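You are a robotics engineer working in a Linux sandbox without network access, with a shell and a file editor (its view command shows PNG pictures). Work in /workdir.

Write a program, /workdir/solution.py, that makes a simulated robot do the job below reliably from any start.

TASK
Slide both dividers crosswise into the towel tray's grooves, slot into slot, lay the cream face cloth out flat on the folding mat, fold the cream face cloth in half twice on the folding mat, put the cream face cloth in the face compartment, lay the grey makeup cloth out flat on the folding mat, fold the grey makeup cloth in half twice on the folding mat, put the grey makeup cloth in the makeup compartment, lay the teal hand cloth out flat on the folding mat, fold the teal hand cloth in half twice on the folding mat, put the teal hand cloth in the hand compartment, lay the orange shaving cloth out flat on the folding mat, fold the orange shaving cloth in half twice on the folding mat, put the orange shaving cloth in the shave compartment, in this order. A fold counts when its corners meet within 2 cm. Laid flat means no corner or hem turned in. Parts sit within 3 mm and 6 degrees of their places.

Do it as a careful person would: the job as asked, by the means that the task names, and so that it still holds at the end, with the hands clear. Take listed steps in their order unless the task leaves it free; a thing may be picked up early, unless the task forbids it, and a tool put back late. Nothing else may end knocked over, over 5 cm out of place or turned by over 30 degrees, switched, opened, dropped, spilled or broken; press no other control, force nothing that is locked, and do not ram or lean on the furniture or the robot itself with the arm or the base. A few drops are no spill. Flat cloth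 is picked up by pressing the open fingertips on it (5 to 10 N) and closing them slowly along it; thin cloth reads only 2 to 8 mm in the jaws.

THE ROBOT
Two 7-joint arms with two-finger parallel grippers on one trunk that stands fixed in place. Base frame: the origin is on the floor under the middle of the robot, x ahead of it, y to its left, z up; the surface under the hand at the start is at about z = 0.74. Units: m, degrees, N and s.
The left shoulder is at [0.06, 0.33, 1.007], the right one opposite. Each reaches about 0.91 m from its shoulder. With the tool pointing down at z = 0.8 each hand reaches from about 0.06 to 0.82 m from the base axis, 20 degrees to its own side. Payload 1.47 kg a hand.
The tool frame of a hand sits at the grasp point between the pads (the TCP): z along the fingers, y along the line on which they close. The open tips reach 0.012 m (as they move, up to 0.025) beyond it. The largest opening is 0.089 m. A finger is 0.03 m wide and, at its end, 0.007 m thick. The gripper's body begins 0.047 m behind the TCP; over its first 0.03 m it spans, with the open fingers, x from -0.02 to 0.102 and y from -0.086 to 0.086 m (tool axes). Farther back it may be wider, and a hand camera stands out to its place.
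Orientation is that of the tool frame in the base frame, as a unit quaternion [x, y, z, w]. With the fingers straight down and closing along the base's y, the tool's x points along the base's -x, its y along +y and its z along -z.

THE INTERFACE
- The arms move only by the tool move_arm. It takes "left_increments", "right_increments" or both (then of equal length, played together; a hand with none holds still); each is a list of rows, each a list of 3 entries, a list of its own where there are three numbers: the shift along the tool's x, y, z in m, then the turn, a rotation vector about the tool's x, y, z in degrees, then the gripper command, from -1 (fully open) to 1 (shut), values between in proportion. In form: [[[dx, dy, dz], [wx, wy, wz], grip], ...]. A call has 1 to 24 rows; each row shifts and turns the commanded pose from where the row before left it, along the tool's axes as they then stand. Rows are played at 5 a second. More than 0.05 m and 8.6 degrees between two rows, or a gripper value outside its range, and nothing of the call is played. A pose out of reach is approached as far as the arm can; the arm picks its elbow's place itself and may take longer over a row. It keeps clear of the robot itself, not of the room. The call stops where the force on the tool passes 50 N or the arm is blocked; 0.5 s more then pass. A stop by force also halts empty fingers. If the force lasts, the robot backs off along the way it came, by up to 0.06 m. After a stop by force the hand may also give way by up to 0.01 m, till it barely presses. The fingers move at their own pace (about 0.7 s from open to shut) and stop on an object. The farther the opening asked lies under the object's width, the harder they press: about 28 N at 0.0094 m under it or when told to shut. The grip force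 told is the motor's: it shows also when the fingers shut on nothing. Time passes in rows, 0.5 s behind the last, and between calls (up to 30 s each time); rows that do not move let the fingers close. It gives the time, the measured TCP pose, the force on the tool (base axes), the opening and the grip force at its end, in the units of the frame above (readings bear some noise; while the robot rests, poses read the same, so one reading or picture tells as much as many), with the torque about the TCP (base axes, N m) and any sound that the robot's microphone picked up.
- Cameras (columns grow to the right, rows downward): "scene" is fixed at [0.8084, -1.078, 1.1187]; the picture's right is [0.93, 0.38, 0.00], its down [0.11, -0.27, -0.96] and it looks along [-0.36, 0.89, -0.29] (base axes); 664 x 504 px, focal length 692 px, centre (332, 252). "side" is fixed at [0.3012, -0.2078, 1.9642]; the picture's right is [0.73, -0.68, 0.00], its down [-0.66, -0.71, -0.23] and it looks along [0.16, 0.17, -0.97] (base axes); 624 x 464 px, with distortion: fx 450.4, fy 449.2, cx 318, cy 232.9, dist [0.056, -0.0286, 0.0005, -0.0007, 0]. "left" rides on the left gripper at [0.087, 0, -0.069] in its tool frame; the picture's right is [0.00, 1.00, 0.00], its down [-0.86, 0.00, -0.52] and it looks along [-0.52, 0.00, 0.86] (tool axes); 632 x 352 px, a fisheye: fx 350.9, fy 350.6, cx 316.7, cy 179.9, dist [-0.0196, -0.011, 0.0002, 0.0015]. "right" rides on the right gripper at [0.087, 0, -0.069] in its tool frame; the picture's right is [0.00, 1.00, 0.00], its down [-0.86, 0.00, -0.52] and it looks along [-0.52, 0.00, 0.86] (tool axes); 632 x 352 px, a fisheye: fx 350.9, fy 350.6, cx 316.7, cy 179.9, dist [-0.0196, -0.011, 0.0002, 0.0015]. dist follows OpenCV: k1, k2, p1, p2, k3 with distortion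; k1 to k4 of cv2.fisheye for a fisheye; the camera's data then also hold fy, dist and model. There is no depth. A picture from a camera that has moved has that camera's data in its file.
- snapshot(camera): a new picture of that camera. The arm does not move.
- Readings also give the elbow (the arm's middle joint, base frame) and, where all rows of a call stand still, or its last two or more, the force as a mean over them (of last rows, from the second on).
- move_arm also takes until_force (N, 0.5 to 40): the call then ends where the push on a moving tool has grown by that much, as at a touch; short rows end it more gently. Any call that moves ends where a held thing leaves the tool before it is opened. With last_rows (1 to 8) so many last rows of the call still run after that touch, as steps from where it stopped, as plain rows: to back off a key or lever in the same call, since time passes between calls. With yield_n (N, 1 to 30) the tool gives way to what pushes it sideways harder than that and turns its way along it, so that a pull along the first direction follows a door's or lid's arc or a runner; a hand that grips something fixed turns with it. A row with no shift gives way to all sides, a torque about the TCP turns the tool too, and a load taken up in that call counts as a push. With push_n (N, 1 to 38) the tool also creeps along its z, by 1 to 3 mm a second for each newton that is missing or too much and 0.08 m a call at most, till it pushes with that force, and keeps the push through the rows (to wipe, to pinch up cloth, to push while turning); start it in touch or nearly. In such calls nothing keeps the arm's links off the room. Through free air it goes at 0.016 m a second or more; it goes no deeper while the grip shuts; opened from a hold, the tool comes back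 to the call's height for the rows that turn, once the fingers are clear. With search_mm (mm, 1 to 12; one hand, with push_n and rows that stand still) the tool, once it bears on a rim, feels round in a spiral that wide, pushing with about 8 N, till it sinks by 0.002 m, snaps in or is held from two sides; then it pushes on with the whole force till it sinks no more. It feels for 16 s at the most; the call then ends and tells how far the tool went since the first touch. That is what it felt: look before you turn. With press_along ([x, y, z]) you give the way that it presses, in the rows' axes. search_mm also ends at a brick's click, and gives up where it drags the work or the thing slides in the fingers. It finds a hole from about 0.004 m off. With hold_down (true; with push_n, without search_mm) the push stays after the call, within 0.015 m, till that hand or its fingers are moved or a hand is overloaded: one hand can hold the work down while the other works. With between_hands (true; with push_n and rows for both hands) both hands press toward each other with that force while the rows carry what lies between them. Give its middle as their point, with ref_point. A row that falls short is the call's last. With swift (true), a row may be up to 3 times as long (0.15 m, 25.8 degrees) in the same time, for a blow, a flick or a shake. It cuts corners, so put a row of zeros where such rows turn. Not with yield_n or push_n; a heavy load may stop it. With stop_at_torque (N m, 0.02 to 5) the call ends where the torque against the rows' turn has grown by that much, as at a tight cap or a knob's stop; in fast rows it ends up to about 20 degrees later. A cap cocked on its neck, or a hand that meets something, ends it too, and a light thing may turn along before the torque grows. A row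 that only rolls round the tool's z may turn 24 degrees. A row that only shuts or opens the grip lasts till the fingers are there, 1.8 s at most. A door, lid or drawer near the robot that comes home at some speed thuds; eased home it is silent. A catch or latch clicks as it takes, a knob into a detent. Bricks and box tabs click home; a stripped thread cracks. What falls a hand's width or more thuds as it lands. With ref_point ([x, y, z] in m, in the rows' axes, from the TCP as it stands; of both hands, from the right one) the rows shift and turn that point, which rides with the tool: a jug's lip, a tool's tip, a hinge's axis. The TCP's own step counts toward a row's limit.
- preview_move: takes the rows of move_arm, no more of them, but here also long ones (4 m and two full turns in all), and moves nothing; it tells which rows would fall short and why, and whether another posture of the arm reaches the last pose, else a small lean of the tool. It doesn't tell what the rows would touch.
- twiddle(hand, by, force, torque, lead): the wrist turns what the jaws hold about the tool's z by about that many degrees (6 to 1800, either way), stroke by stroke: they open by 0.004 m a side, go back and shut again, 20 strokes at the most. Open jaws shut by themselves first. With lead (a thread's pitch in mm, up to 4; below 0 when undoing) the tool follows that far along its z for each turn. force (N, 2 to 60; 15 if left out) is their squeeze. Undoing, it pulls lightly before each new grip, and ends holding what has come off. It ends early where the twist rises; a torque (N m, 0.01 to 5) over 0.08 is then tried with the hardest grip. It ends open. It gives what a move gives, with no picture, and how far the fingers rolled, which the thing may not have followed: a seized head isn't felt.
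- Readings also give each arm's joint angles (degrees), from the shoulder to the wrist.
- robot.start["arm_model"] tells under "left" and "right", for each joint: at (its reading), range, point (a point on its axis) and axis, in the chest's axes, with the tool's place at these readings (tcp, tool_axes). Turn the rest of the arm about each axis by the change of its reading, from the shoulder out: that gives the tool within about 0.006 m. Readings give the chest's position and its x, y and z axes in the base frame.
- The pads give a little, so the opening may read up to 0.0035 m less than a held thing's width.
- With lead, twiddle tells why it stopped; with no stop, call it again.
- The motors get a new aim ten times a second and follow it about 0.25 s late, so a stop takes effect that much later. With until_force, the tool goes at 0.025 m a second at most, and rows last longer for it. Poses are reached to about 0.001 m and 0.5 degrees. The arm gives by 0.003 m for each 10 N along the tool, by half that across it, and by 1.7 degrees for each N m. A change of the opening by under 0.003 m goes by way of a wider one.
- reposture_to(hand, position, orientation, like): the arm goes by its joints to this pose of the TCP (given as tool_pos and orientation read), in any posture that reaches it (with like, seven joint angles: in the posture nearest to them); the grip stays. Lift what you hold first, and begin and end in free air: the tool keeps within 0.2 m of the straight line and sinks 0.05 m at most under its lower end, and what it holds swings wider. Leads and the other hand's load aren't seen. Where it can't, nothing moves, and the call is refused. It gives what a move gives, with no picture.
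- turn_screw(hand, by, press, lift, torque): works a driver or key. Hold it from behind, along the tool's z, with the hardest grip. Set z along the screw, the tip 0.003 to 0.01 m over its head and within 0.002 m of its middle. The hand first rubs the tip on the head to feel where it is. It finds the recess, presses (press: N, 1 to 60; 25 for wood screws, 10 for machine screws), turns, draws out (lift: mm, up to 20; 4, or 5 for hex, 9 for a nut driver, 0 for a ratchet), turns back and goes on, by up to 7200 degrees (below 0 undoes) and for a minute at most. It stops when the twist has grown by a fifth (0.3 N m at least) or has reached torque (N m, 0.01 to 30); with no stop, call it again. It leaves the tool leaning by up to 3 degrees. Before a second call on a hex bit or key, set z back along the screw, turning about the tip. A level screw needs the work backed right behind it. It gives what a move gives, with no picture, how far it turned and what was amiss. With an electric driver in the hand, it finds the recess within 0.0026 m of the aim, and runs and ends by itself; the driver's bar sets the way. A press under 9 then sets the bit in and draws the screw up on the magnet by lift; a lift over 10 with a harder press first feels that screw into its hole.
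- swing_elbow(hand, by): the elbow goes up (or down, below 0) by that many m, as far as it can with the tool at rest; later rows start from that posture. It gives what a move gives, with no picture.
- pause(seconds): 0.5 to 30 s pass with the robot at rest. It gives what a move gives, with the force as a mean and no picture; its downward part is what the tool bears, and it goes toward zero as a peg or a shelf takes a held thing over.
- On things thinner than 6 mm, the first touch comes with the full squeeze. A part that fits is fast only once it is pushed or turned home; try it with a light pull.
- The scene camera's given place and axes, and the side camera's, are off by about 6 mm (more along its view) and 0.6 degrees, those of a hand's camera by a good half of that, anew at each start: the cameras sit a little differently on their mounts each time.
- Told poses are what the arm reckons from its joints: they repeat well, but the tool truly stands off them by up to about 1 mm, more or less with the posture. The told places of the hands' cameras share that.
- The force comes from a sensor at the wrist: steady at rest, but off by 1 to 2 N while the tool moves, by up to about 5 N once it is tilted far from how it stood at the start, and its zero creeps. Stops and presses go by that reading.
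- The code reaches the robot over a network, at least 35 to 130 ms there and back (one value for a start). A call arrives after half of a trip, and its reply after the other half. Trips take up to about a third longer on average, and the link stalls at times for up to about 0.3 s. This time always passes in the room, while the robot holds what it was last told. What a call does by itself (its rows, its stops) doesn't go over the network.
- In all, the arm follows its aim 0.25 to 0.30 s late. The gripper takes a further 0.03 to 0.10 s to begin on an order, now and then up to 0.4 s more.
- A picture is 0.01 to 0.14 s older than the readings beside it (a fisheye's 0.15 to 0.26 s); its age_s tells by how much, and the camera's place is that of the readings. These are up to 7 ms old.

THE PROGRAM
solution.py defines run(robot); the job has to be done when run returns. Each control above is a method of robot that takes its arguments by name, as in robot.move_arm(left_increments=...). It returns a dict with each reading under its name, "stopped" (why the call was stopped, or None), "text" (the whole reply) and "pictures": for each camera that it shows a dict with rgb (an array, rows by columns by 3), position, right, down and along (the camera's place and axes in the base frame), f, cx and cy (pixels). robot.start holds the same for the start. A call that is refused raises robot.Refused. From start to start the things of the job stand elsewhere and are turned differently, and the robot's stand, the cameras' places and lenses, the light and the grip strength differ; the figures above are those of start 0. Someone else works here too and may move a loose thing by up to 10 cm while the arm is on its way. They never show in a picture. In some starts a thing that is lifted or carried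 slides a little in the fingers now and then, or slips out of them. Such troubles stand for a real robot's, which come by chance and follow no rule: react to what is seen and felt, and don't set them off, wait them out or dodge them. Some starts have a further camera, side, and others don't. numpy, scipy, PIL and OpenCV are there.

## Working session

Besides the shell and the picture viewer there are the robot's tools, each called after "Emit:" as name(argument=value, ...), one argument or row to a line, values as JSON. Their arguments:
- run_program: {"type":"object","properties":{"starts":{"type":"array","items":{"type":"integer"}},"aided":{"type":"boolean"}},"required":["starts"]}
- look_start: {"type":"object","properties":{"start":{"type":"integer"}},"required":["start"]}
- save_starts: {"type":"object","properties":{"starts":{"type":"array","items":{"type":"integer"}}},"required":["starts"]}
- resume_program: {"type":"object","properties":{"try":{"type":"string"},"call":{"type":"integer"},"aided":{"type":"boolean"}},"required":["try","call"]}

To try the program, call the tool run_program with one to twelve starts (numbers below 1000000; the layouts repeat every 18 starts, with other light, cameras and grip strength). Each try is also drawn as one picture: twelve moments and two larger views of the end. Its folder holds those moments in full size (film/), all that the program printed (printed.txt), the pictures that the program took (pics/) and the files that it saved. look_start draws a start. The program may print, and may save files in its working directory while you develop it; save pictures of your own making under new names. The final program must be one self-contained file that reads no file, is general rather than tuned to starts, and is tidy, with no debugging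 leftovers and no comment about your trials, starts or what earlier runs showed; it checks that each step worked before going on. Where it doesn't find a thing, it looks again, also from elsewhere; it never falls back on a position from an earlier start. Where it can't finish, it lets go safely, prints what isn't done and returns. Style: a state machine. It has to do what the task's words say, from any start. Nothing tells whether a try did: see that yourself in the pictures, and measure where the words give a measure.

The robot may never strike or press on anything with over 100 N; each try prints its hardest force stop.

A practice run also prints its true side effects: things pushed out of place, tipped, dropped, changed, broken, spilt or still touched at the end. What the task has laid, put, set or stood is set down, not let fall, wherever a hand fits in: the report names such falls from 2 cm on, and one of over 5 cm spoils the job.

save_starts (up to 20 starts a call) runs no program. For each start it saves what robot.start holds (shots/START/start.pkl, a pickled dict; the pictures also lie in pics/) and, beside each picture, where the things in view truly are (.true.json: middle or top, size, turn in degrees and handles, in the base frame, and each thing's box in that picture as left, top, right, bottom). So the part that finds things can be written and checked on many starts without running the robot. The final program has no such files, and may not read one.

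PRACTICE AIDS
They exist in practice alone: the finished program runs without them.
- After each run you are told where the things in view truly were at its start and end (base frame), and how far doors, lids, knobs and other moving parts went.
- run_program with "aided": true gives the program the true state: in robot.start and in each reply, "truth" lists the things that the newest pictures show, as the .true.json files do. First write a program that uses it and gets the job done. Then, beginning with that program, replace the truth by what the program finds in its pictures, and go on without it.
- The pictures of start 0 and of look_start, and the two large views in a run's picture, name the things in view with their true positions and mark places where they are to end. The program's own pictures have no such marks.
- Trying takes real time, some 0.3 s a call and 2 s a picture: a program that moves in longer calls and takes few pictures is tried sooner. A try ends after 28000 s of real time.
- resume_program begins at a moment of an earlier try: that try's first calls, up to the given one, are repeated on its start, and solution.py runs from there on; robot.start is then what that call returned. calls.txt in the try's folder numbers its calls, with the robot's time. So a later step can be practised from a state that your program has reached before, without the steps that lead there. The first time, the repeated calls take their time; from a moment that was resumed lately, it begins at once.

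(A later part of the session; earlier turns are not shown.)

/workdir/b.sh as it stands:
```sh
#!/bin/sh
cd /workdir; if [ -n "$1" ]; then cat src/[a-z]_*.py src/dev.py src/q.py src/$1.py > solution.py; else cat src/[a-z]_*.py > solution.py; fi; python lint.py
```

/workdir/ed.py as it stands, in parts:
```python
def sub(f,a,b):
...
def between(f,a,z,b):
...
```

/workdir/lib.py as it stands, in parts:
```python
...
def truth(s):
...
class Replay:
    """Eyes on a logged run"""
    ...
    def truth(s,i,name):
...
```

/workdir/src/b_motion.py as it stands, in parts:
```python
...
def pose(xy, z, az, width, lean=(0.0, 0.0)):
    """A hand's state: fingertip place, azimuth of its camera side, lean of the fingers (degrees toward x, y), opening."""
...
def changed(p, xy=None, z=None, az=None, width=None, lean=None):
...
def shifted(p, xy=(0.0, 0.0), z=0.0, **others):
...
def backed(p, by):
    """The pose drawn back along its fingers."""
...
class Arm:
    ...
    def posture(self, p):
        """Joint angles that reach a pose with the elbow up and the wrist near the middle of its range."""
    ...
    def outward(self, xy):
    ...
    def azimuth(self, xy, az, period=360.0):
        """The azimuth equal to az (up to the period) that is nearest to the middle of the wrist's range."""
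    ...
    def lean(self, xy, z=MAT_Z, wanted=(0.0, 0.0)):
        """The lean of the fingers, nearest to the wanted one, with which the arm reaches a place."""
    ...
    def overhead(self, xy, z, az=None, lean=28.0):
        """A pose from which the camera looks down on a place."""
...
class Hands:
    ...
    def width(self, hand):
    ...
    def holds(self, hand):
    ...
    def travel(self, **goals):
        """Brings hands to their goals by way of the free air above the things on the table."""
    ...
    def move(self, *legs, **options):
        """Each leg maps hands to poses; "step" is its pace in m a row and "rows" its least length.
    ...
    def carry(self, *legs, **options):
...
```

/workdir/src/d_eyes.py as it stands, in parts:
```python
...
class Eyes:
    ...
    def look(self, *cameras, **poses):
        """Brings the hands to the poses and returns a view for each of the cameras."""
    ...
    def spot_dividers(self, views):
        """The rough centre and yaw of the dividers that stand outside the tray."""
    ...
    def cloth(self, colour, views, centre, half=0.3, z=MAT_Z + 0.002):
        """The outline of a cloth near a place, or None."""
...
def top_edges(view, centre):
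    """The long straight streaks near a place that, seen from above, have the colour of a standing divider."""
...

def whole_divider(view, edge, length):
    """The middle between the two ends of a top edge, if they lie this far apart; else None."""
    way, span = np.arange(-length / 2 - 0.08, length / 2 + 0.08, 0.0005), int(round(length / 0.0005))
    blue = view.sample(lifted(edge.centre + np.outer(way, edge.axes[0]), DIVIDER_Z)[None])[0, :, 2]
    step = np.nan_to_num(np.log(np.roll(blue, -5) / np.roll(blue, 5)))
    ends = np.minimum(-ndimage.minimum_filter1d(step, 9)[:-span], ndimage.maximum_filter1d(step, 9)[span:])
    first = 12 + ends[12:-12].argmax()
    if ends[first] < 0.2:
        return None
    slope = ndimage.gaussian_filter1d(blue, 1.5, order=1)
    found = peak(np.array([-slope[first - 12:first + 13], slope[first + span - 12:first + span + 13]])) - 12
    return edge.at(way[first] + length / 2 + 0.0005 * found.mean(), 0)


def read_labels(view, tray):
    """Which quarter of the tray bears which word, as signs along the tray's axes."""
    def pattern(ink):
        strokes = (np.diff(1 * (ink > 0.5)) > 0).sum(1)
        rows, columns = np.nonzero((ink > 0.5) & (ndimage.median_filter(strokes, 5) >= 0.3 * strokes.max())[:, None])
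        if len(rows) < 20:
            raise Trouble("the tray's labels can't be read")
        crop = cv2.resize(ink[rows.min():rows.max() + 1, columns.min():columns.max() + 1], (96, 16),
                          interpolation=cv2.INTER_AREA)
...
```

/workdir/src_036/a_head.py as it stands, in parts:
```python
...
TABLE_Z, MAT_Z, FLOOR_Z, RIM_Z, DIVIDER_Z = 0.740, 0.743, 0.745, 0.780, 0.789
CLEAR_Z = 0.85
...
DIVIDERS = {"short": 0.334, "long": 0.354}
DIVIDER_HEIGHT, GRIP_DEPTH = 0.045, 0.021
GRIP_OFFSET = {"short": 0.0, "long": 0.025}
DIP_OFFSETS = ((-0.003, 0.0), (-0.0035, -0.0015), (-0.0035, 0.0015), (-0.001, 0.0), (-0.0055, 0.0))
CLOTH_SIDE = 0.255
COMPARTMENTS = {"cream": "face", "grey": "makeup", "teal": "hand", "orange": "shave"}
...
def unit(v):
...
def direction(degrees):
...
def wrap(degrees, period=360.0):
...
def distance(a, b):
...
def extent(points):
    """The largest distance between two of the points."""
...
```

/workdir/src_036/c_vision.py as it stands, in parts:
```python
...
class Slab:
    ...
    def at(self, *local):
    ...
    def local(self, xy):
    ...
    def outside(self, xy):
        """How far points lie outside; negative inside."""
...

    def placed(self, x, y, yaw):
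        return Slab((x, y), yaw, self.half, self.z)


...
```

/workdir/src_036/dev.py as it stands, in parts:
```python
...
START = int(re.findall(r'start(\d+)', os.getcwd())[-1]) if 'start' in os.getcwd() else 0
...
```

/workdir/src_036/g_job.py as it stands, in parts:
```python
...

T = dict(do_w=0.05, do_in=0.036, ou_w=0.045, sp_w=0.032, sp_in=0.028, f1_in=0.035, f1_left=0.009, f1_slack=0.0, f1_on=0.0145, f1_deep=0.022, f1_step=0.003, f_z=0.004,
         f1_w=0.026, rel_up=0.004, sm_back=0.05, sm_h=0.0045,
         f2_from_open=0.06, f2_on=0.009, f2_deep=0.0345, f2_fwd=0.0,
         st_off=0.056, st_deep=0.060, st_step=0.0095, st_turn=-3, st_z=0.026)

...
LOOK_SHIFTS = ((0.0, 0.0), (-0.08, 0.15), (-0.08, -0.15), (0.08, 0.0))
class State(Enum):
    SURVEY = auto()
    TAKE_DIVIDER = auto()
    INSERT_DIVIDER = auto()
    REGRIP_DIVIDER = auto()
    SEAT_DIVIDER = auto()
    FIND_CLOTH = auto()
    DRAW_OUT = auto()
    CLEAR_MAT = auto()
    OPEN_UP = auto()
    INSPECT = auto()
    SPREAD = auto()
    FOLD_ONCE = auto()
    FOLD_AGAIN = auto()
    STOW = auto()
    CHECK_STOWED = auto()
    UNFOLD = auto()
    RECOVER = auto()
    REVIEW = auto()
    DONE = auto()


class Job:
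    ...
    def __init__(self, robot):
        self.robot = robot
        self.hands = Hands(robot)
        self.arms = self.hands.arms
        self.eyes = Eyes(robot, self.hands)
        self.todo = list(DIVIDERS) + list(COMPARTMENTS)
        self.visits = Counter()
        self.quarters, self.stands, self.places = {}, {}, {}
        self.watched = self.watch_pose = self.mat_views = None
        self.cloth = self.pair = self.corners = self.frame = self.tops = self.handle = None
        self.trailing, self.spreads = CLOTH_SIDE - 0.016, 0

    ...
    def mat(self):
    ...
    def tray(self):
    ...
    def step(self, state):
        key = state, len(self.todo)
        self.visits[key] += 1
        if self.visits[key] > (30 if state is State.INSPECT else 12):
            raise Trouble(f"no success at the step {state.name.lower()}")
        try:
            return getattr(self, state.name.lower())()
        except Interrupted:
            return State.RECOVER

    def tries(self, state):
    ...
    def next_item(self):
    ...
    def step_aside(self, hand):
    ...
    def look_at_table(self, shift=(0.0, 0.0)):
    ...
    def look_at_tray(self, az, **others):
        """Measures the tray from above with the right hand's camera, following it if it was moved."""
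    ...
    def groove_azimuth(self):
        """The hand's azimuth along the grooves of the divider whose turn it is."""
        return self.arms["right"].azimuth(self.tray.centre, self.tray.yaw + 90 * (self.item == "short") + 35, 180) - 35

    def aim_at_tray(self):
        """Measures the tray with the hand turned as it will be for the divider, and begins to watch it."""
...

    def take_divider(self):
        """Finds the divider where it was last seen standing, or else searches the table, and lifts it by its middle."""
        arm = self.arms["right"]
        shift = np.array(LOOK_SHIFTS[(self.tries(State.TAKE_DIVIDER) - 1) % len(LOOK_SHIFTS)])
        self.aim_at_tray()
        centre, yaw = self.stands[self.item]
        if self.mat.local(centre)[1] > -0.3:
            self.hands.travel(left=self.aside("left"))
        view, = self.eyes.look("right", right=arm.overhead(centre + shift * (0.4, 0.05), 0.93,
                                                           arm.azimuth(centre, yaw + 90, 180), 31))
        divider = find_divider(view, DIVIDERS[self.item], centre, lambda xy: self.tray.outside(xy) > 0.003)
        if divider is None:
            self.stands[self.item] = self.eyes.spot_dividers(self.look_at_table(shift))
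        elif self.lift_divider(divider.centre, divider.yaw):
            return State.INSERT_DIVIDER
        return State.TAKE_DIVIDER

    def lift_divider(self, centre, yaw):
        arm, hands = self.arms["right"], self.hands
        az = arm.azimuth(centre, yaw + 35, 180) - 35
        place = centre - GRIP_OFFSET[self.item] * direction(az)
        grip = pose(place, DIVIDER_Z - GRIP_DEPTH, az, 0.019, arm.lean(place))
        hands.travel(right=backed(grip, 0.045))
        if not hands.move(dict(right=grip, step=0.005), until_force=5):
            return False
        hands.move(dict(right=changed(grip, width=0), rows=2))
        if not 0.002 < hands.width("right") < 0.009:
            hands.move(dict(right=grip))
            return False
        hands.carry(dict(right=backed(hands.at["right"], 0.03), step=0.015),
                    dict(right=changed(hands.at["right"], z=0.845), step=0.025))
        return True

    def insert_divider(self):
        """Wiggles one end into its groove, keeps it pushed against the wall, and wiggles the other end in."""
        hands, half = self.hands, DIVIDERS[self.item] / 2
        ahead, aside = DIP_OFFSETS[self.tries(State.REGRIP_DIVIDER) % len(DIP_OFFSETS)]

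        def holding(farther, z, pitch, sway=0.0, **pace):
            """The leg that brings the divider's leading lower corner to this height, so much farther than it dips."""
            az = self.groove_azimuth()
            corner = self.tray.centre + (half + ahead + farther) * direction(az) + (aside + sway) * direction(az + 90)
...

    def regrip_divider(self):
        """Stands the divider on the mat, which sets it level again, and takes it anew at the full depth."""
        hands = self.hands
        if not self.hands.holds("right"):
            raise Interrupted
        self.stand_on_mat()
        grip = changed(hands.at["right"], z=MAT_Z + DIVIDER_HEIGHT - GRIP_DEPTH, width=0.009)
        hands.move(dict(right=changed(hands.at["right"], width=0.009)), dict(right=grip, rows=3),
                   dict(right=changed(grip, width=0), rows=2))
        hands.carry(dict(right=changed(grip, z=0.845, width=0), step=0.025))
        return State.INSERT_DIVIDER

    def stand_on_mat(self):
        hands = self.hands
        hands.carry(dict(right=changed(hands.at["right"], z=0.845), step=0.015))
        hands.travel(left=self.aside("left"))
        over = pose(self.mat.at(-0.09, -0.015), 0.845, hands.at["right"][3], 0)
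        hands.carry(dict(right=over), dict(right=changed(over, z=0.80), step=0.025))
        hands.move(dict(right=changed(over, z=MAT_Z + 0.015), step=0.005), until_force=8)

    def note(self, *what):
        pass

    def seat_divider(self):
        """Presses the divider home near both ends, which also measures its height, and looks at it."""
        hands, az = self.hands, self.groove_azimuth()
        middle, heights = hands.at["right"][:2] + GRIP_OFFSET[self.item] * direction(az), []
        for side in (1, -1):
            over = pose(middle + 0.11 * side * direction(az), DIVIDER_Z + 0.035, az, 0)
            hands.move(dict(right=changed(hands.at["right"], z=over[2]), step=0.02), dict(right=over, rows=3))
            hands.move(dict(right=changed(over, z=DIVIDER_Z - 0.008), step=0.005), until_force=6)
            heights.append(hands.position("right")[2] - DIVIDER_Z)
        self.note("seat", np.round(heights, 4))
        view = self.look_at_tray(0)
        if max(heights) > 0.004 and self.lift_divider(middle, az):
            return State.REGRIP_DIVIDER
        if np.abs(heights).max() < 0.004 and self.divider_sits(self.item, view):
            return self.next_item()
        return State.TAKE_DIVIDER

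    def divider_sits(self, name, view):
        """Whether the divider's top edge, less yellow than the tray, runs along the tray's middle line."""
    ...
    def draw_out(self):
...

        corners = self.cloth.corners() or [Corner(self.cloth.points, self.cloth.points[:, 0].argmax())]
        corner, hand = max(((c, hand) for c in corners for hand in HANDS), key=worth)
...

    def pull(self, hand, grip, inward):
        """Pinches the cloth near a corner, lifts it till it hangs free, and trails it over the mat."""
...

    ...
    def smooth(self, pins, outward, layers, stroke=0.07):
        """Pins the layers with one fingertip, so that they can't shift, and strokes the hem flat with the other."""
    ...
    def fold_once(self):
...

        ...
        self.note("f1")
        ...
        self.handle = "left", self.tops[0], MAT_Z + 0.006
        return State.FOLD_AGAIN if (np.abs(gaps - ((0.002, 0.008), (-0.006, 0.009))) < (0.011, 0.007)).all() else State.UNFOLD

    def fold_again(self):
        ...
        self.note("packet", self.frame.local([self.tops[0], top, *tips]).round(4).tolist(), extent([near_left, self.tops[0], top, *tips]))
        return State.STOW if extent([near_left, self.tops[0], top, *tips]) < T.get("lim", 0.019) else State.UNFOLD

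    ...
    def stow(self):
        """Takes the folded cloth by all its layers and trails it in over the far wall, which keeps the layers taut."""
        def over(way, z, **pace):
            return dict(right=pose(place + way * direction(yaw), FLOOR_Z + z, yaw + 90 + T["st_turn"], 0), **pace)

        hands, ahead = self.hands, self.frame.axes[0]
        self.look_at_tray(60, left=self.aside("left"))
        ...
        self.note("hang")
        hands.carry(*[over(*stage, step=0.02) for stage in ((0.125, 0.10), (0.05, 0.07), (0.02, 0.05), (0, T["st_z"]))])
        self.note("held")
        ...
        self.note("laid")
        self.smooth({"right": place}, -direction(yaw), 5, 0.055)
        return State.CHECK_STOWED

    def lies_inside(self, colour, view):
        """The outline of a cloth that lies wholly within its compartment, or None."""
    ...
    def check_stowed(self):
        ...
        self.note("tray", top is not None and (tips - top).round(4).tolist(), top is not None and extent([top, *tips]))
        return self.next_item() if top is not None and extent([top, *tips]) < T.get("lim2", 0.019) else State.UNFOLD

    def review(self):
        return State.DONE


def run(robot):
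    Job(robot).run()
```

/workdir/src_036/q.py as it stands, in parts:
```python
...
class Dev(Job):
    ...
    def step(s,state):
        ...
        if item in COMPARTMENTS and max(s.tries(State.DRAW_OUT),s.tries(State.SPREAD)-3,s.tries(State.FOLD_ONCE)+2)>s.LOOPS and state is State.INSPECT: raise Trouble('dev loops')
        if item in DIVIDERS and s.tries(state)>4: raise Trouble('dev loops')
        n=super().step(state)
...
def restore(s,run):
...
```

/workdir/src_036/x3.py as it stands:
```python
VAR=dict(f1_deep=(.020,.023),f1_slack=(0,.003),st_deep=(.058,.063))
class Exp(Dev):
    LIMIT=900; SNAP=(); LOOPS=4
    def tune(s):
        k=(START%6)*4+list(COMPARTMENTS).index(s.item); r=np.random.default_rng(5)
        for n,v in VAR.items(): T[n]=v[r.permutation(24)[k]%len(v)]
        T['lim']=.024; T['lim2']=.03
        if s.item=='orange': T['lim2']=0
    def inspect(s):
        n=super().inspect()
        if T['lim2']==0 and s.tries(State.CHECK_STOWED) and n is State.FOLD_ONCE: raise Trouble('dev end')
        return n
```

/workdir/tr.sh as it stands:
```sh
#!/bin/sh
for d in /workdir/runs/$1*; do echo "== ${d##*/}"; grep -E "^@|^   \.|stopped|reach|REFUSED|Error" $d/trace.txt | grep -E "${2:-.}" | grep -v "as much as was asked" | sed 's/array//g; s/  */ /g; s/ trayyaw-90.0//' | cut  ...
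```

```bash
cd /workdir && cat > e1.py <<'E'
from ed import *
between('d_eyes.py','def whole_divider(','def read_labels(','')
between('g_job.py','    def take_divider(','    def insert_divider(','''    def take_divider(self):
        """Finds the divider near the place where it was last, or else searches the table, and lifts it by its middle."""
        def measures(edge, name):
            return abs(2 * edge.half[0] - DIVIDERS[name]) < 0.006 and self.tray.outside(edge.midline(1)).min() > 0

        arm, (centre, yaw) = self.arms["right"], self.stands[self.item]
        shift = np.array(LOOK_SHIFTS[self.misses % len(LOOK_SHIFTS)])
        centre = centre + shift * (1, 0.4)
        self.aim_at_tray()
        for _ in range(3):
            if self.mat.local(centre)[1] > -0.3:
                self.step_aside("left")
            view, = self.eyes.look("right", right=arm.overhead(centre, 0.93, arm.azimuth(centre, yaw + 90, 180), 31))
            edges = [edge for edge in top_edges(view, centre) if self.stands_loose(edge)
                     and not any(measures(edge, name) for name in DIVIDERS if name != self.item)]
            if not edges:
                break
            edge = min(edges, key=lambda e: abs(2 * e.half[0] - DIVIDERS[self.item]))
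            if measures(edge, self.item) and abs(edge.local(centre)[1]) < 0.045:
                self.stands[self.item], self.misses = (edge.centre, edge.yaw), 0
                return State.INSERT_DIVIDER if self.lift_divider(edge.centre, edge.yaw) else State.TAKE_DIVIDER
            if edge.half[0] > 0.14 and distance(edge.centre, centre) < 0.02:
                return State.REGRIP_DIVIDER if self.lift_divider(edge.centre, edge.yaw) else State.TAKE_DIVIDER
            centre, yaw = edge.centre, edge.yaw
        self.misses += 1
        if self.misses % len(LOOK_SHIFTS) == 0:
            self.stands[self.item] = self.eyes.spot_dividers(self.look_at_table())
        return State.TAKE_DIVIDER

    def stands_loose(self, edge):
        """Whether a streak is neither one of the tray's walls nor a divider that already sits."""
        points = edge.midline(0.5)
        seated = self.item == "long" and np.abs(self.tray.local(points)[:, 0]).max() < 0.015
        return not seated and np.abs(self.tray.outside(points)).max() > 0.015

    def lift_divider(self, centre, yaw):
        arm, hands = self.arms["right"], self.hands
        az = arm.azimuth(centre, yaw + 35, 180) - 35
        place = centre - GRIP_OFFSET[self.item] * direction(az)
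        grip = pose(place, DIVIDER_Z - GRIP_DEPTH, az, 0.019, arm.lean(place))
        hands.travel(right=backed(grip, 0.062))
        if not hands.move(dict(right=grip, step=0.005), until_force=5) and hands.at["right"][2] > RIM_Z + 0.002:
            return False
        grip = hands.at["right"]
        hands.move(dict(right=changed(grip, width=0), rows=2))
        if not 0.002 < hands.width("right") < 0.009:
            hands.move(dict(right=grip))
            return False
        hands.carry(dict(right=backed(hands.at["right"], 0.03), step=0.015),
                    dict(right=changed(hands.at["right"], z=0.845), step=0.025))
        return True

''')
between('g_job.py','    def regrip_divider(','    def note(','''    def regrip_divider(self):
        """Stands the divider on the mat, which sets it level again, so that it can be taken anew."""
        if not self.hands.holds("right"):
            raise Interrupted
        self.stand_on_mat()
        return State.TAKE_DIVIDER

    def stand_on_mat(self):
        hands, place = self.hands, self.mat.at(0.03, 0.03)
        hands.carry(dict(right=changed(hands.at["right"], z=0.845), step=0.015))
        self.step_aside("left")
        az = self.mat.yaw - 90
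        over = pose(place - GRIP_OFFSET[self.item] * direction(az), 0.845, az, 0)
        hands.carry(dict(right=over), dict(right=changed(over, z=0.81), step=0.025))
        hands.move(dict(right=changed(over, z=MAT_Z + 0.005), step=0.005), until_force=8)
        loose = shifted(hands.at["right"], z=0.003, width=0.009)
        hands.move(dict(right=loose, rows=4), dict(right=changed(loose, width=0.019), rows=2),
                   dict(right=shifted(loose, z=0.06, width=0.019), step=0.02))
        self.stands[self.item] = place, az

''')
sub('g_job.py','self.trailing, self.spreads = CLOTH_SIDE - 0.016, 0','self.trailing, self.spreads, self.misses = CLOTH_SIDE - 0.016, 0, 0')
sub('c_vision.py','''    def placed(self''','''    def midline(self, share):
        """Points along a share of the line through the centre in the yaw's direction."""
        return self.centre + np.outer(np.linspace(-share, share, 9) * self.half[0], self.axes[0])

    def placed(self''')
E
python e1.py; cat > t20.py <<'E'
from lib import *
import re
n=0; D=[]
for d in sorted(glob.glob('runs/0[23]*/log.pkl')):
    run=d.split('/')[1]
    try: R=Replay(run); assert R.E.slabs
    except Exception: continue
    tr=open(f'runs/{run}/trace.txt').read()
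    for call,name in re.findall(r'@(\d+) t=\d+ (\w+) TAKE_DIVIDER',tr):
        js=[j for j in range(int(call),int(call)-9,-1) if R.L[j][0]=='snapshot' and R.L[j][1]['camera']=='right' and .92<R.L[j-1][2].get('right_tool_pos',[0,0,0])[2]<.96]
        if not js: continue
        i=js[0]; v=R.view(i); t=R.truth(i,name+' tray'); c=v.place[:2]; tray=R.E.slabs['tray']
        if distance(t['centre'][:2],c)>.2: continue
        E=[e for e in top_edges(v,c) if np.abs(tray.outside(e.midline(.5))).max()>.015]; W=[e for e in E if abs(2*e.half[0]-DIVIDERS[name])<.006]
        if len(W)!=1 or len(E)>1+(name=='short'): print(run,i,name,[((e.centre-t['centre'][:2])*1e3).round().tolist()+[round(e.yaw),round(e.half[0]*2e3)] for e in E])
        else: D.append(np.r_[(W[0].centre-t['centre'][:2])*1e3,(W[0].half[0]*2-DIVIDERS[name])*1e3,W[0].local(c)[1]*1e3])
D=np.array(D); print(len(D),D.mean(0),D.std(0),D.min(0),D.max(0))
A=R.H.arms['right']
for mx,my in ((.36,-.05),(.46,.15),(.36,.15),(.46,-.05)):
    p=np.array([mx+.03,my+.05]); print(A.outward(p),A.azimuth(p,90+35,180)-35,A.posture(pose(p,.768,-90,0)),A.posture(pose(p,.768,90,0)))
print(sorted((truth(s)['folding mat']['top'][:2]) for s in range(18)))
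E
python t20.py
```

```text
024_start3108 74 long [[54.0, 2.0, -179, 247]]
024_start3108 101 long [[-4.0, 0.0, -179, 146]]
024_start3109 40 short [[5.0, -5.0, 92, 346]]
024_start3109 128 short [[21.0, -79.0, 95, 172]]
024_start3109 137 short []
85 [-0.027  0.001 -1.349  7.128] [ 0.979  1.044  0.761 20.774] [ -2.059  -2.407  -2.999 -20.06 ] [ 2.232  2.072  0.007 41.6  ]
44.986634589633454 89.99999999999999 [ 48.042  15.851  -3.014 129.048   1.426  35.139 133.954] [ 43.986  15.814   0.999 129.075  -0.478  35.121 -44.684]
50.93667747092915 90.0 [ 53.517  54.514  -4.323  64.122   4.005  61.509 139.07 ] [ 50.243  54.401   1.186  64.205  -1.098  61.412 -38.562]
58.07954510035085 90.0 [ 62.02   41.393  -5.018  87.385   4.243  51.417 145.581] [ 57.255  41.253   1.067  87.456  -0.902  51.307 -31.4  ]
37.4944681339386 90.0 [ 41.181  27.291  -3.923 111.124   2.702  41.68  125.653] [ 36.003  27.226   1.604 111.157  -1.107  41.639 -51.766]
[[0.365, 0.0], [0.365, 0.0], [0.365, 0.1], [0.365, 0.15], [0.365, 0.15], [0.415, -0.05], [0.415, 0.05], [0.415, 0.05], [0.415, 0.05], [0.415, 0.05], [0.415, 0.05], [0.415, 0.05], [0.415, 0.05], [0.415, 0.05], [0.415, 0.1], [0.415, 0.15], [0.465, 0.05], [0.465, 0.1]]
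```

```bash
cd /workdir && cat > e1.py <<'E'
from ed import *
sub('g_job.py','az = arm.azimuth(centre, yaw + 35, 180) - 35\n','az = wrap(yaw + 35, 180) - 35\n')
sub('g_job.py','return self.arms["right"].azimuth(self.tray.centre, self.tray.yaw + 90 * (self.item == "short") + 35, 180) - 35','return wrap(self.tray.yaw + 90 * (self.item == "short") + 35, 180) - 35')
sub('g_job.py','abs(edge.local(centre)[1]) < 0.045','abs(edge.local(view.place[:2])[1]) < 0.05')
sub('g_job.py','f1_on=0.0145','f1_on=0.0125'); sub('g_job.py','f2_on=0.009','f2_on=0.0105')
sub('g_job.py','st_off=0.056, st_deep=0.060','st_lean=0, st_off=0.060, st_deep=0.056')
sub('g_job.py','''        return State.FOLD_AGAIN if (np.abs(gaps - ((0.002, 0.008), (-0.006, 0.009))) < (0.011, 0.007)).all() else State.UNFOLD
''','''        return self.judged(np.linalg.norm(gaps, axis=1).max(), State.FOLD_AGAIN)

    def judged(self, gap, onward):
        """The next state for a fold whose corners lie this far apart."""
        self.gaps[self.item] = gap
        return onward if gap < CORNER_GAP or self.tries(State.UNFOLD) >= 4 else State.UNFOLD
''')
sub('g_job.py','return State.STOW if extent([near_left, self.tops[0], top, *tips]) < T.get("lim", 0.019) else State.UNFOLD','return self.judged(extent([near_left, self.tops[0], top, *tips]), State.STOW)')
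sub('g_job.py','''        return self.next_item() if top is not None and extent([top, *tips]) < T.get("lim2", 0.019) else State.UNFOLD
''','''        return self.judged(extent([self.handle[1], *tips]), State.NEXT_ITEM)
''')
sub('g_job.py','            return self.next_item()\n','            return State.NEXT_ITEM\n')
sub('g_job.py','    REVIEW = auto()\n','    NEXT_ITEM = auto()\n    REVIEW = auto()\n')
sub('g_job.py','self.quarters, self.stands, self.places = {}, {}, {}','self.quarters, self.stands, self.places, self.gaps = {}, {}, {}, {}')
sub('a_head.py','CLOTH_SIDE = 0.255','CLOTH_SIDE, CORNER_GAP = 0.255, 0.019')
sub('g_job.py','if self.visits[key] > (30 if state is State.INSPECT else 12):','if self.visits[key] > {State.INSPECT: 60, State.SPREAD: 35}.get(state, 18):')
# stow
between('g_job.py','        def over(way, z, **pace):','        hands, ahead = self.hands','''        def over(way, z, lean=0.0, **pace):
            return dict(right=pose(place + way * direction(yaw), FLOOR_Z + z, yaw + 90 + T["st_turn"], 0,
                                   -lean * direction(yaw)), **pace)

''')
sub('g_job.py','(0.02, 0.05), (0, T["st_z"]))])','(0.02, 0.05, T["st_lean"] / 2), (0, T["st_z"], T["st_lean"]))])')
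sub('g_job.py','''        self.smooth({"right": place}, -direction(yaw), 5, 0.055)
''','')
between('g_job.py','    def review(','def run(robot)','''    def review(self):
        """Looks over the filled tray and tells what is amiss."""
        view = self.look_at_tray(0)
        faults = [f"the {name} divider doesn't sit" for name in DIVIDERS if not self.divider_sits(name, view)]
        faults += [f"the {colour} cloth isn't inside its compartment" for colour in COMPARTMENTS
                   if not self.lies_inside(colour, view)]
        faults += [f"the {colour} cloth's corners lie {1000 * gap:.0f} mm apart" for colour, gap in self.gaps.items()
                   if gap >= CORNER_GAP]
        print("Not done: " + "; ".join(faults) if faults else "Done: the dividers sit and the four cloths are stowed.")
        return State.DONE


''')
# cloth over the tray
sub('g_job.py','''        corners = self.cloth.corners() or [''','''        if self.tray.outside(self.cloth.centre) < 0:
            return State.FISH_OUT
        corners = self.cloth.corners() or [''')
sub('g_job.py','    CLEAR_MAT = auto()\n','    FISH_OUT = auto()\n    CLEAR_MAT = auto()\n')
sub('g_job.py','''    def pull(self''','''    def fish_out(self):
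        """Feels for a cloth that lies askew in the tray, where it is farthest from the walls, and takes it out."""
        inner = self.cloth.centre + 0.6 * (self.cloth.points - self.cloth.centre)
        room = np.minimum(np.abs(self.tray.outside(inner)), np.abs(self.tray.local(inner)).min(1))
        over = pose(inner[room.argmax()], CLEAR_Z, self.tray.yaw + 90 * (self.tries(State.FISH_OUT) % 2), 0.04)
        self.hands.travel(right=over)
        self.hands.move(dict(right=changed(over, z=FLOOR_Z), step=0.005), until_force=4)
        return self.pull("right", self.hands.at["right"], unit(self.cloth.centre - over[:2]))

    def pull(self''')
sub('q.py',"if item in DIVIDERS and s.tries(state)>4","if item in DIVIDERS and s.tries(state)>8")
open('/workdir/src/x3.py','w').write('''VAR=dict(st_lean=(0,22),st_deep=(.054,.057))
class Exp(Dev):
    LIMIT=900; SNAP=(); LOOPS=5
    def tune(s):
        k=(START%6)*4+list(COMPARTMENTS).index(s.item); r=np.random.default_rng(5)
        for n,v in VAR.items(): T[n]=v[r.permutation(24)[k]%len(v)]
''')
open('/workdir/src/x4.py','w').write('''class Exp(Dev):
    LIMIT=500; SNAP=()
    def run(s):
        restore(s,f'024_start{START}'); s.todo=['short' if START==3109 else 'long']; state=State.RECOVER
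        while state is not State.NEXT_ITEM: state=s.step(state)
''')
E
python e1.py && ./b.sh x4
```

```text
built ok 1622 lines
```

Emit:
resume_program(
  try="024_start3109",
  call=34,
  aided=true,
)

```text
start 3109: the program ran to its end; ended at 133 s after 38 calls; force stops 0; side effects: none; picture: runs/037_start3109/film.png
truly, at the start (base frame, m): short tray divider middle [0.695, -0.37, 0.766], turned -90.0 degrees; long tray divider middle [0.735, -0.37, 0.766], turned -90.0 degrees; cream face cloth middle [0.366, 0.338, 0.759], its own corners [[0.294, 0.284, 0.743], [0.393, 0.267, 0.744], [0.458, 0.285, 0.743], [0.33, 0.457, 0.748]], 37% lying open; folding mat top [0.415, 0.05, 0.743], turned -90.0 degrees; face compartment top [0.389, -0.255, 0.745], turned -90.0 degrees; grey makeup cloth middle [0.714, 0.391, 0.76], its own corners [[0.777, 0.313, 0.743], [0.752, 0.406, 0.742], [0.741, 0.488, 0.745], [0.603, 0.328, 0.748]], 36% lying open; makeup compartment top [0.389, -0.426, 0.745], turned -90.0 degrees; teal hand cloth middle [0.672, 0.163, 0.758], its own corners [[0.676, 0.252, 0.749], [0.727, 0.16, 0.743], [0.54, 0.115, 0.746], [0.752, 0.082, 0.745]], 37% lying open; hand compartment top [0.57, -0.255, 0.745], turned -90.0 degrees; orange shaving cloth middle [0.646, -0.061, 0.759], its own corners [[0.585, 0.019, 0.743], [0.601, -0.076, 0.743], [0.6, -0.151, 0.745], [0.772, -0.018, 0.749]], 39% lying open; shave compartment top [0.57, -0.426, 0.745], turned -90.0 degrees; bamboo towel tray middle [0.48, -0.34, 0.76], turned -90.0 degrees
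truly, at the end (base frame, m): short tray divider middle [0.479, -0.344, 0.767], turned -90.0 degrees; long tray divider middle [0.735, -0.37, 0.766], turned -90.0 degrees; cream face cloth middle [0.366, 0.338, 0.759], its own corners [[0.294, 0.284, 0.743], [0.393, 0.267, 0.744], [0.458, 0.285, 0.743], [0.33, 0.457, 0.748]], 37% lying open; folding mat top [0.415, 0.05, 0.743], turned -90.0 degrees; face compartment top [0.388, -0.258, 0.745], turned -90.0 degrees; grey makeup cloth middle [0.714, 0.391, 0.76], its own corners [[0.777, 0.313, 0.743], [0.752, 0.406, 0.742], [0.741, 0.488, 0.745], [0.603, 0.328, 0.748]], 36% lying open; makeup compartment top [0.389, -0.429, 0.745], turned -90.0 degrees; teal hand cloth middle [0.672, 0.163, 0.758], its own corners [[0.676, 0.252, 0.749], [0.727, 0.16, 0.743], [0.54, 0.115, 0.746], [0.752, 0.082, 0.745]], 37% lying open; hand compartment top [0.569, -0.257, 0.745], turned -90.0 degrees; orange shaving cloth middle [0.646, -0.061, 0.759], its own corners [[0.585, 0.019, 0.743], [0.601, -0.076, 0.743], [0.6, -0.151, 0.745], [0.772, -0.018, 0.749]], 39% lying open; shave compartment top [0.57, -0.428, 0.745], turned -90.0 degrees; bamboo towel tray middle [0.479, -0.343, 0.76], turned -90.0 degrees
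wall 109 began 23:56:59
```

```bash
cd /workdir; ./tr.sh 037; cat runs/037*/printed.txt
```

```text
== 037_start3109
@0 t=59 short RECOVER -> TAKE_DIVIDER [-134.5 317.5 18.5] yaw-90.0 tilt7
@12 t=78 short TAKE_DIVIDER -> REGRIP_DIVIDER [-133.5 316.5 77.5] yaw-90.0 tilt7
@16 t=86 short REGRIP_DIVIDER -> TAKE_DIVIDER [-34.5 432.5 -2.5] yaw-90.0 tilt0
@26 t=103 short TAKE_DIVIDER -> INSERT_DIVIDER [-32.5 432.5 74.5] yaw-89.0 tilt1
 . dip True [ 0.13 -0.02 -0.04] | [-0.5 1.5 33.5] yaw-90.0 tilt5
 . level [-1.7 0.1 -0.9] [0.14 0.06 0.03] | [ 1.5 -0.5 18.5] yaw-90.0 tilt0
 . down 0.0022 [-0.4 -0.3 0.2] | [ 1.5 -0.5 -0.5] yaw-90.0 tilt0
@32 t=122 short INSERT_DIVIDER -> SEAT_DIVIDER [ 1.5 -0.5 -0.5] yaw-90.0 tilt0
 . seat [0.001 0.0009] | [ 0.5 -0.5 -0.5] yaw-90.0 tilt0
 . sits [0.2963 0.275 ] [0 0] | [ 0.5 -0.5 -0.5] yaw-90.0 tilt0
@38 t=133 short SEAT_DIVIDER -> NEXT_ITEM [ 0.5 -0.5 -0.5] yaw-90.0 tilt0
wall 109 began 23:56:59
```

```bash
cd /workdir; ./b.sh x3
```

```text
built ok 1623 lines
```

Emit:
run_program(
  starts=[3136,3137,3138,3139,3140,3141],
  aided=true,
)

```text
start 3136: the program ran to its end; ended at 817 s after 398 calls; force stops 0; side effects: none; picture: runs/038_start3136/film.png
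truly, at the start (base frame, m): short tray divider middle [0.645, -0.42, 0.766], turned -90.0 degrees; long tray divider middle [0.685, -0.42, 0.766], turned -90.0 degrees; cream face cloth middle [0.323, 0.295, 0.76], its own corners [[0.255, 0.229, 0.743], [0.34, 0.251, 0.743], [0.408, 0.245, 0.746], [0.283, 0.416, 0.748]], 37% lying open; folding mat top [0.365, 0.0, 0.743], turned -90.0 degrees; face compartment top [0.339, -0.305, 0.745], turned -90.0 degrees; grey makeup cloth middle [0.625, 0.327, 0.76], its own corners [[0.678, 0.252, 0.743], [0.662, 0.342, 0.743], [0.661, 0.418, 0.743], [0.51, 0.281, 0.748]], 36% lying open; makeup compartment top [0.339, -0.476, 0.745], turned -90.0 degrees; teal hand cloth middle [0.622, 0.113, 0.758], its own corners [[0.626, 0.202, 0.749], [0.677, 0.11, 0.743], [0.49, 0.065, 0.746], [0.702, 0.032, 0.745]], 37% lying open; hand compartment top [0.52, -0.305, 0.745], turned -90.0 degrees; orange shaving cloth middle [0.596, -0.111, 0.759], its own corners [[0.535, -0.031, 0.743], [0.551, -0.126, 0.743], [0.55, -0.201, 0.745], [0.722, -0.068, 0.749]], 39% lying open; shave compartment top [0.52, -0.476, 0.745], turned -90.0 degrees; bamboo towel tray middle [0.43, -0.39, 0.76], turned -90.0 degrees
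truly, at the end (base frame, m): short tray divider middle [0.433, -0.396, 0.767], turned -90.0 degrees; long tray divider middle [0.433, -0.395, 0.767], turned 0.0 degrees; cream face cloth middle [0.341, -0.312, 0.757], its own corners [[0.287, -0.257, 0.766], [0.279, -0.247, 0.76], [0.279, -0.247, 0.754], [0.278, -0.254, 0.748]], 26% lying open; folding mat top [0.365, 0.0, 0.743], turned -90.0 degrees; face compartment top [0.341, -0.31, 0.745], turned -90.0 degrees; grey makeup cloth middle [0.341, -0.486, 0.757], its own corners [[0.289, -0.427, 0.769], [0.28, -0.428, 0.748], [0.285, -0.415, 0.752], [0.287, -0.416, 0.758]], 26% lying open; makeup compartment top [0.342, -0.481, 0.745], turned -90.0 degrees; teal hand cloth middle [0.524, -0.313, 0.757], its own corners [[0.464, -0.243, 0.753], [0.469, -0.244, 0.76], [0.475, -0.255, 0.769], [0.46, -0.254, 0.748]], 27% lying open; hand compartment top [0.522, -0.31, 0.745], turned -90.0 degrees; orange shaving cloth middle [0.523, -0.483, 0.757], its own corners [[0.465, -0.416, 0.76], [0.463, -0.414, 0.754], [0.463, -0.422, 0.748], [0.466, -0.428, 0.765]], 27% lying open; shave compartment top [0.523, -0.481, 0.745], turned -90.0 degrees; bamboo towel tray middle [0.432, -0.396, 0.76], turned -90.0 degrees
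Not done: the short divider doesn't sit; the long divider doesn't sit
wall 1647 began 00:00:26

start 3137: the program ran to its end; ended at 717 s after 332 calls; force stops 0; side effects: none; picture: runs/038_start3137/film.png
truly, at the start (base frame, m): short tray divider middle [0.695, -0.37, 0.766], turned -90.0 degrees; long tray divider middle [0.735, -0.37, 0.766], turned -90.0 degrees; cream face cloth middle [0.388, 0.357, 0.761], its own corners [[0.304, 0.298, 0.748], [0.405, 0.318, 0.743], [0.485, 0.331, 0.745], [0.327, 0.467, 0.749]], 35% lying open; folding mat top [0.415, 0.05, 0.743], turned -90.0 degrees; face compartment top [0.389, -0.255, 0.745], turned -90.0 degrees; grey makeup cloth middle [0.701, 0.392, 0.759], its own corners [[0.749, 0.306, 0.744], [0.752, 0.401, 0.743], [0.768, 0.47, 0.744], [0.569, 0.381, 0.748]], 39% lying open; makeup compartment top [0.389, -0.426, 0.745], turned -90.0 degrees; teal hand cloth middle [0.672, 0.163, 0.758], its own corners [[0.676, 0.252, 0.749], [0.727, 0.16, 0.743], [0.54, 0.115, 0.746], [0.752, 0.082, 0.745]], 37% lying open; hand compartment top [0.57, -0.255, 0.745], turned -90.0 degrees; orange shaving cloth middle [0.646, -0.061, 0.759], its own corners [[0.585, 0.019, 0.743], [0.601, -0.076, 0.743], [0.6, -0.151, 0.745], [0.772, -0.018, 0.749]], 39% lying open; shave compartment top [0.57, -0.426, 0.745], turned -90.0 degrees; bamboo towel tray middle [0.48, -0.34, 0.76], turned -90.0 degrees
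truly, at the end (base frame, m): short tray divider middle [0.483, -0.347, 0.767], turned -90.0 degrees; long tray divider middle [0.483, -0.347, 0.767], turned 0.0 degrees; cream face cloth middle [0.395, -0.266, 0.757], its own corners [[0.345, -0.207, 0.765], [0.345, -0.194, 0.762], [0.338, -0.197, 0.752], [0.328, -0.208, 0.749]], 28% lying open; folding mat top [0.415, 0.05, 0.743], turned -90.0 degrees; face compartment top [0.393, -0.261, 0.745], turned -90.0 degrees; grey makeup cloth middle [0.389, -0.443, 0.757], its own corners [[0.335, -0.373, 0.757], [0.328, -0.373, 0.751], [0.325, -0.389, 0.748], [0.335, -0.386, 0.765]], 28% lying open; makeup compartment top [0.392, -0.432, 0.745], turned -90.0 degrees; teal hand cloth middle [0.574, -0.267, 0.757], its own corners [[0.516, -0.21, 0.765], [0.517, -0.197, 0.759], [0.519, -0.197, 0.752], [0.521, -0.206, 0.748]], 27% lying open; hand compartment top [0.574, -0.262, 0.745], turned -90.0 degrees; orange shaving cloth middle [0.57, -0.438, 0.757], its own corners [[0.518, -0.38, 0.77], [0.505, -0.38, 0.748], [0.508, -0.37, 0.754], [0.516, -0.369, 0.759]], 27% lying open; shave compartment top [0.573, -0.433, 0.745], turned -90.0 degrees; bamboo towel tray middle [0.483, -0.347, 0.76], turned -90.0 degrees
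Not done: the long divider doesn't sit
wall 1452 began 00:00:24

start 3138: the program ran to its end; ended at 535 s after 249 calls; force stops 0; side effects: none; picture: runs/038_start3138/film.png
truly, at the start (base frame, m): short tray divider middle [0.695, -0.37, 0.766], turned -90.0 degrees; long tray divider middle [0.735, -0.37, 0.766], turned -90.0 degrees; cream face cloth middle [0.379, 0.375, 0.76], its own corners [[0.305, 0.316, 0.743], [0.398, 0.337, 0.742], [0.469, 0.337, 0.747], [0.328, 0.493, 0.747]], 37% lying open; folding mat top [0.415, 0.05, 0.743], turned -90.0 degrees; face compartment top [0.389, -0.255, 0.745], turned -90.0 degrees; grey makeup cloth middle [0.667, 0.405, 0.758], its own corners [[0.722, 0.332, 0.743], [0.743, 0.43, 0.744], [0.726, 0.495, 0.743], [0.543, 0.369, 0.748]], 40% lying open; makeup compartment top [0.389, -0.426, 0.745], turned -90.0 degrees; teal hand cloth middle [0.699, 0.193, 0.763], its own corners [[0.702, 0.278, 0.745], [0.76, 0.186, 0.747], [0.577, 0.157, 0.743], [0.696, 0.222, 0.784]], 25% lying open; hand compartment top [0.57, -0.255, 0.745], turned -90.0 degrees; orange shaving cloth middle [0.68, -0.044, 0.759], its own corners [[0.616, 0.023, 0.745], [0.635, -0.066, 0.743], [0.637, -0.133, 0.744], [0.798, 0.009, 0.747]], 36% lying open; shave compartment top [0.57, -0.426, 0.745], turned -90.0 degrees; bamboo towel tray middle [0.48, -0.34, 0.76], turned -90.0 degrees
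truly, at the end (base frame, m): short tray divider middle [0.486, -0.348, 0.767], turned -90.0 degrees; long tray divider middle [0.486, -0.347, 0.767], turned 0.0 degrees; cream face cloth middle [0.391, -0.27, 0.757], its own corners [[0.324, -0.217, 0.748], [0.329, -0.2, 0.758], [0.338, -0.206, 0.76], [0.334, -0.213, 0.767]], 28% lying open; folding mat top [0.415, 0.05, 0.743], turned -90.0 degrees; face compartment top [0.395, -0.262, 0.745], turned -90.0 degrees; grey makeup cloth middle [0.425, 0.052, 0.746], its own corners [[0.298, -0.078, 0.748], [0.555, -0.077, 0.753], [0.554, 0.18, 0.752], [0.297, 0.18, 0.747]], 100% lying open; makeup compartment top [0.395, -0.433, 0.745], turned -90.0 degrees; teal hand cloth middle [0.699, 0.193, 0.763], its own corners [[0.702, 0.278, 0.745], [0.76, 0.186, 0.747], [0.577, 0.157, 0.743], [0.696, 0.222, 0.784]], 25% lying open; hand compartment top [0.576, -0.262, 0.745], turned -90.0 degrees; orange shaving cloth middle [0.68, -0.044, 0.759], its own corners [[0.616, 0.023, 0.745], [0.635, -0.066, 0.743], [0.637, -0.133, 0.744], [0.798, 0.009, 0.747]], 36% lying open; shave compartment top [0.576, -0.433, 0.745], turned -90.0 degrees; bamboo towel tray middle [0.486, -0.348, 0.76], turned -90.0 degrees
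Not done: grey, teal, orange - dev loops
wall 1063 began 00:00:24

start 3139: the program ran to its end; ended at 738 s after 354 calls; force stops 0; side effects: none; picture: runs/038_start3139/film.png
truly, at the start (base frame, m): short tray divider middle [0.695, -0.37, 0.766], turned -90.0 degrees; long tray divider middle [0.735, -0.37, 0.766], turned -90.0 degrees; cream face cloth middle [0.386, 0.378, 0.76], its own corners [[0.307, 0.332, 0.743], [0.401, 0.318, 0.744], [0.463, 0.316, 0.743], [0.359, 0.507, 0.749]], 38% lying open; folding mat top [0.415, 0.05, 0.743], turned -90.0 degrees; face compartment top [0.389, -0.255, 0.745], turned -90.0 degrees; grey makeup cloth middle [0.711, 0.396, 0.759], its own corners [[0.75, 0.306, 0.743], [0.752, 0.404, 0.743], [0.771, 0.479, 0.746], [0.582, 0.377, 0.749]], 37% lying open; makeup compartment top [0.389, -0.426, 0.745], turned -90.0 degrees; teal hand cloth middle [0.672, 0.163, 0.758], its own corners [[0.676, 0.252, 0.749], [0.727, 0.16, 0.743], [0.54, 0.115, 0.746], [0.752, 0.082, 0.745]], 37% lying open; hand compartment top [0.57, -0.255, 0.745], turned -90.0 degrees; orange shaving cloth middle [0.646, -0.061, 0.759], its own corners [[0.585, 0.019, 0.743], [0.601, -0.076, 0.743], [0.6, -0.151, 0.745], [0.772, -0.018, 0.749]], 39% lying open; shave compartment top [0.57, -0.426, 0.745], turned -90.0 degrees; bamboo towel tray middle [0.48, -0.34, 0.76], turned -90.0 degrees
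truly, at the end (base frame, m): short tray divider middle [0.482, -0.347, 0.767], turned -90.0 degrees; long tray divider middle [0.482, -0.346, 0.767], turned 0.0 degrees; cream face cloth middle [0.391, -0.269, 0.757], its own corners [[0.339, -0.209, 0.765], [0.338, -0.198, 0.761], [0.333, -0.199, 0.754], [0.333, -0.208, 0.748]], 27% lying open; folding mat top [0.415, 0.05, 0.743], turned -90.0 degrees; face compartment top [0.391, -0.261, 0.745], turned -90.0 degrees; grey makeup cloth middle [0.393, -0.442, 0.758], its own corners [[0.341, -0.383, 0.77], [0.333, -0.384, 0.748], [0.336, -0.372, 0.753], [0.338, -0.375, 0.758]], 27% lying open; makeup compartment top [0.391, -0.432, 0.745], turned -90.0 degrees; teal hand cloth middle [0.568, -0.271, 0.757], its own corners [[0.506, -0.201, 0.754], [0.513, -0.204, 0.759], [0.518, -0.212, 0.772], [0.504, -0.212, 0.748]], 27% lying open; hand compartment top [0.572, -0.261, 0.745], turned -90.0 degrees; orange shaving cloth middle [0.57, -0.439, 0.757], its own corners [[0.515, -0.371, 0.759], [0.514, -0.382, 0.769], [0.509, -0.38, 0.748], [0.509, -0.37, 0.754]], 27% lying open; shave compartment top [0.572, -0.432, 0.745], turned -90.0 degrees; bamboo towel tray middle [0.482, -0.347, 0.76], turned -90.0 degrees
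Not done: the short divider doesn't sit; the long divider doesn't sit
wall 1495 began 00:00:28

start 3140: the program ran to its end; ended at 914 s after 438 calls; force stops 0; side effects: none; picture: runs/038_start3140/film.png
truly, at the start (base frame, m): short tray divider middle [0.745, -0.37, 0.766], turned -90.0 degrees; long tray divider middle [0.785, -0.37, 0.766], turned -90.0 degrees; cream face cloth middle [0.424, 0.329, 0.76], its own corners [[0.344, 0.283, 0.743], [0.433, 0.289, 0.743], [0.507, 0.273, 0.743], [0.39, 0.455, 0.749]], 38% lying open; folding mat top [0.465, 0.05, 0.743], turned -90.0 degrees; face compartment top [0.439, -0.255, 0.745], turned -90.0 degrees; grey makeup cloth middle [0.754, 0.41, 0.76], its own corners [[0.81, 0.337, 0.743], [0.792, 0.43, 0.742], [0.795, 0.499, 0.746], [0.633, 0.362, 0.749]], 37% lying open; makeup compartment top [0.439, -0.426, 0.745], turned -90.0 degrees; teal hand cloth middle [0.738, 0.182, 0.764], its own corners [[0.815, 0.28, 0.745], [0.811, 0.2, 0.743], [0.629, 0.15, 0.743], [0.691, 0.246, 0.743]], 26% lying open; hand compartment top [0.62, -0.255, 0.745], turned -90.0 degrees; orange shaving cloth middle [0.696, -0.061, 0.759], its own corners [[0.635, 0.019, 0.743], [0.651, -0.076, 0.743], [0.65, -0.151, 0.745], [0.822, -0.018, 0.749]], 39% lying open; shave compartment top [0.62, -0.426, 0.745], turned -90.0 degrees; bamboo towel tray middle [0.53, -0.34, 0.76], turned -90.0 degrees
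truly, at the end (base frame, m): short tray divider middle [0.54, -0.349, 0.767], turned -89.0 degrees; long tray divider middle [0.54, -0.348, 0.767], turned 1.0 degrees; cream face cloth middle [0.45, -0.273, 0.757], its own corners [[0.396, -0.206, 0.76], [0.393, -0.204, 0.753], [0.39, -0.214, 0.748], [0.385, -0.219, 0.761]], 27% lying open; folding mat top [0.465, 0.05, 0.743], turned -90.0 degrees; face compartment top [0.448, -0.265, 0.745], turned -89.0 degrees; grey makeup cloth middle [0.449, -0.444, 0.757], its own corners [[0.397, -0.384, 0.765], [0.399, -0.37, 0.76], [0.398, -0.373, 0.752], [0.395, -0.383, 0.748]], 27% lying open; makeup compartment top [0.45, -0.436, 0.745], turned -89.0 degrees; teal hand cloth middle [0.629, -0.267, 0.757], its own corners [[0.568, -0.212, 0.748], [0.567, -0.214, 0.763], [0.572, -0.206, 0.759], [0.57, -0.199, 0.753]], 27% lying open; hand compartment top [0.629, -0.262, 0.745], turned -89.0 degrees; orange shaving cloth middle [0.468, 0.049, 0.746], its own corners [[0.342, 0.18, 0.748], [0.343, -0.078, 0.75], [0.599, -0.076, 0.751], [0.596, 0.174, 0.755]], 100% lying open; shave compartment top [0.631, -0.433, 0.745], turned -89.0 degrees; bamboo towel tray middle [0.54, -0.349, 0.76], turned -89.0 degrees
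Not done: orange - dev limit
wall 1889 began 00:00:27

start 3141: the program ran to its end; ended at 884 s after 417 calls; force stops 0; side effects: none; picture: runs/038_start3141/film.png
truly, at the start (base frame, m): short tray divider middle [0.695, -0.27, 0.766], turned -90.0 degrees; long tray divider middle [0.735, -0.27, 0.766], turned -90.0 degrees; cream face cloth middle [0.368, 0.463, 0.76], its own corners [[0.298, 0.405, 0.743], [0.392, 0.389, 0.744], [0.458, 0.413, 0.743], [0.321, 0.581, 0.747]], 37% lying open; folding mat top [0.415, 0.15, 0.743], turned -90.0 degrees; face compartment top [0.389, -0.155, 0.745], turned -90.0 degrees; grey makeup cloth middle [0.67, 0.499, 0.76], its own corners [[0.735, 0.417, 0.743], [0.707, 0.519, 0.743], [0.696, 0.594, 0.745], [0.547, 0.455, 0.749]], 35% lying open; makeup compartment top [0.389, -0.325, 0.745], turned -90.0 degrees; teal hand cloth middle [0.693, 0.275, 0.767], its own corners [[0.703, 0.355, 0.744], [0.749, 0.265, 0.743], [0.568, 0.242, 0.744], [0.679, 0.318, 0.791]], 24% lying open; hand compartment top [0.57, -0.155, 0.745], turned -90.0 degrees; orange shaving cloth middle [0.646, 0.04, 0.759], its own corners [[0.585, 0.119, 0.743], [0.601, 0.024, 0.743], [0.6, -0.051, 0.745], [0.772, 0.082, 0.749]], 39% lying open; shave compartment top [0.57, -0.325, 0.745], turned -90.0 degrees; bamboo towel tray middle [0.48, -0.24, 0.76], turned -90.0 degrees
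truly, at the end (base frame, m): short tray divider middle [0.481, -0.251, 0.767], turned -89.0 degrees; long tray divider middle [0.481, -0.25, 0.767], turned 1.0 degrees; cream face cloth middle [0.395, -0.173, 0.759], its own corners [[0.336, -0.114, 0.76], [0.331, -0.106, 0.756], [0.333, -0.105, 0.748], [0.381, -0.116, 0.748]], 26% lying open; folding mat top [0.415, 0.15, 0.743], turned -90.0 degrees; face compartment top [0.389, -0.167, 0.745], turned -89.0 degrees; grey makeup cloth middle [0.39, -0.34, 0.757], its own corners [[0.338, -0.268, 0.76], [0.338, -0.282, 0.769], [0.334, -0.28, 0.748], [0.334, -0.269, 0.755]], 27% lying open; makeup compartment top [0.392, -0.338, 0.745], turned -89.0 degrees; teal hand cloth middle [0.575, -0.172, 0.759], its own corners [[0.519, -0.111, 0.76], [0.518, -0.107, 0.752], [0.526, -0.096, 0.748], [0.546, -0.111, 0.748]], 26% lying open; hand compartment top [0.57, -0.164, 0.745], turned -89.0 degrees; orange shaving cloth middle [0.564, -0.337, 0.757], its own corners [[0.51, -0.281, 0.766], [0.511, -0.27, 0.761], [0.503, -0.268, 0.754], [0.502, -0.275, 0.749]], 26% lying open; shave compartment top [0.573, -0.335, 0.745], turned -89.0 degrees; bamboo towel tray middle [0.481, -0.251, 0.76], turned -89.0 degrees
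Not done: the long divider doesn't sit
wall 1888 began 00:00:26
```

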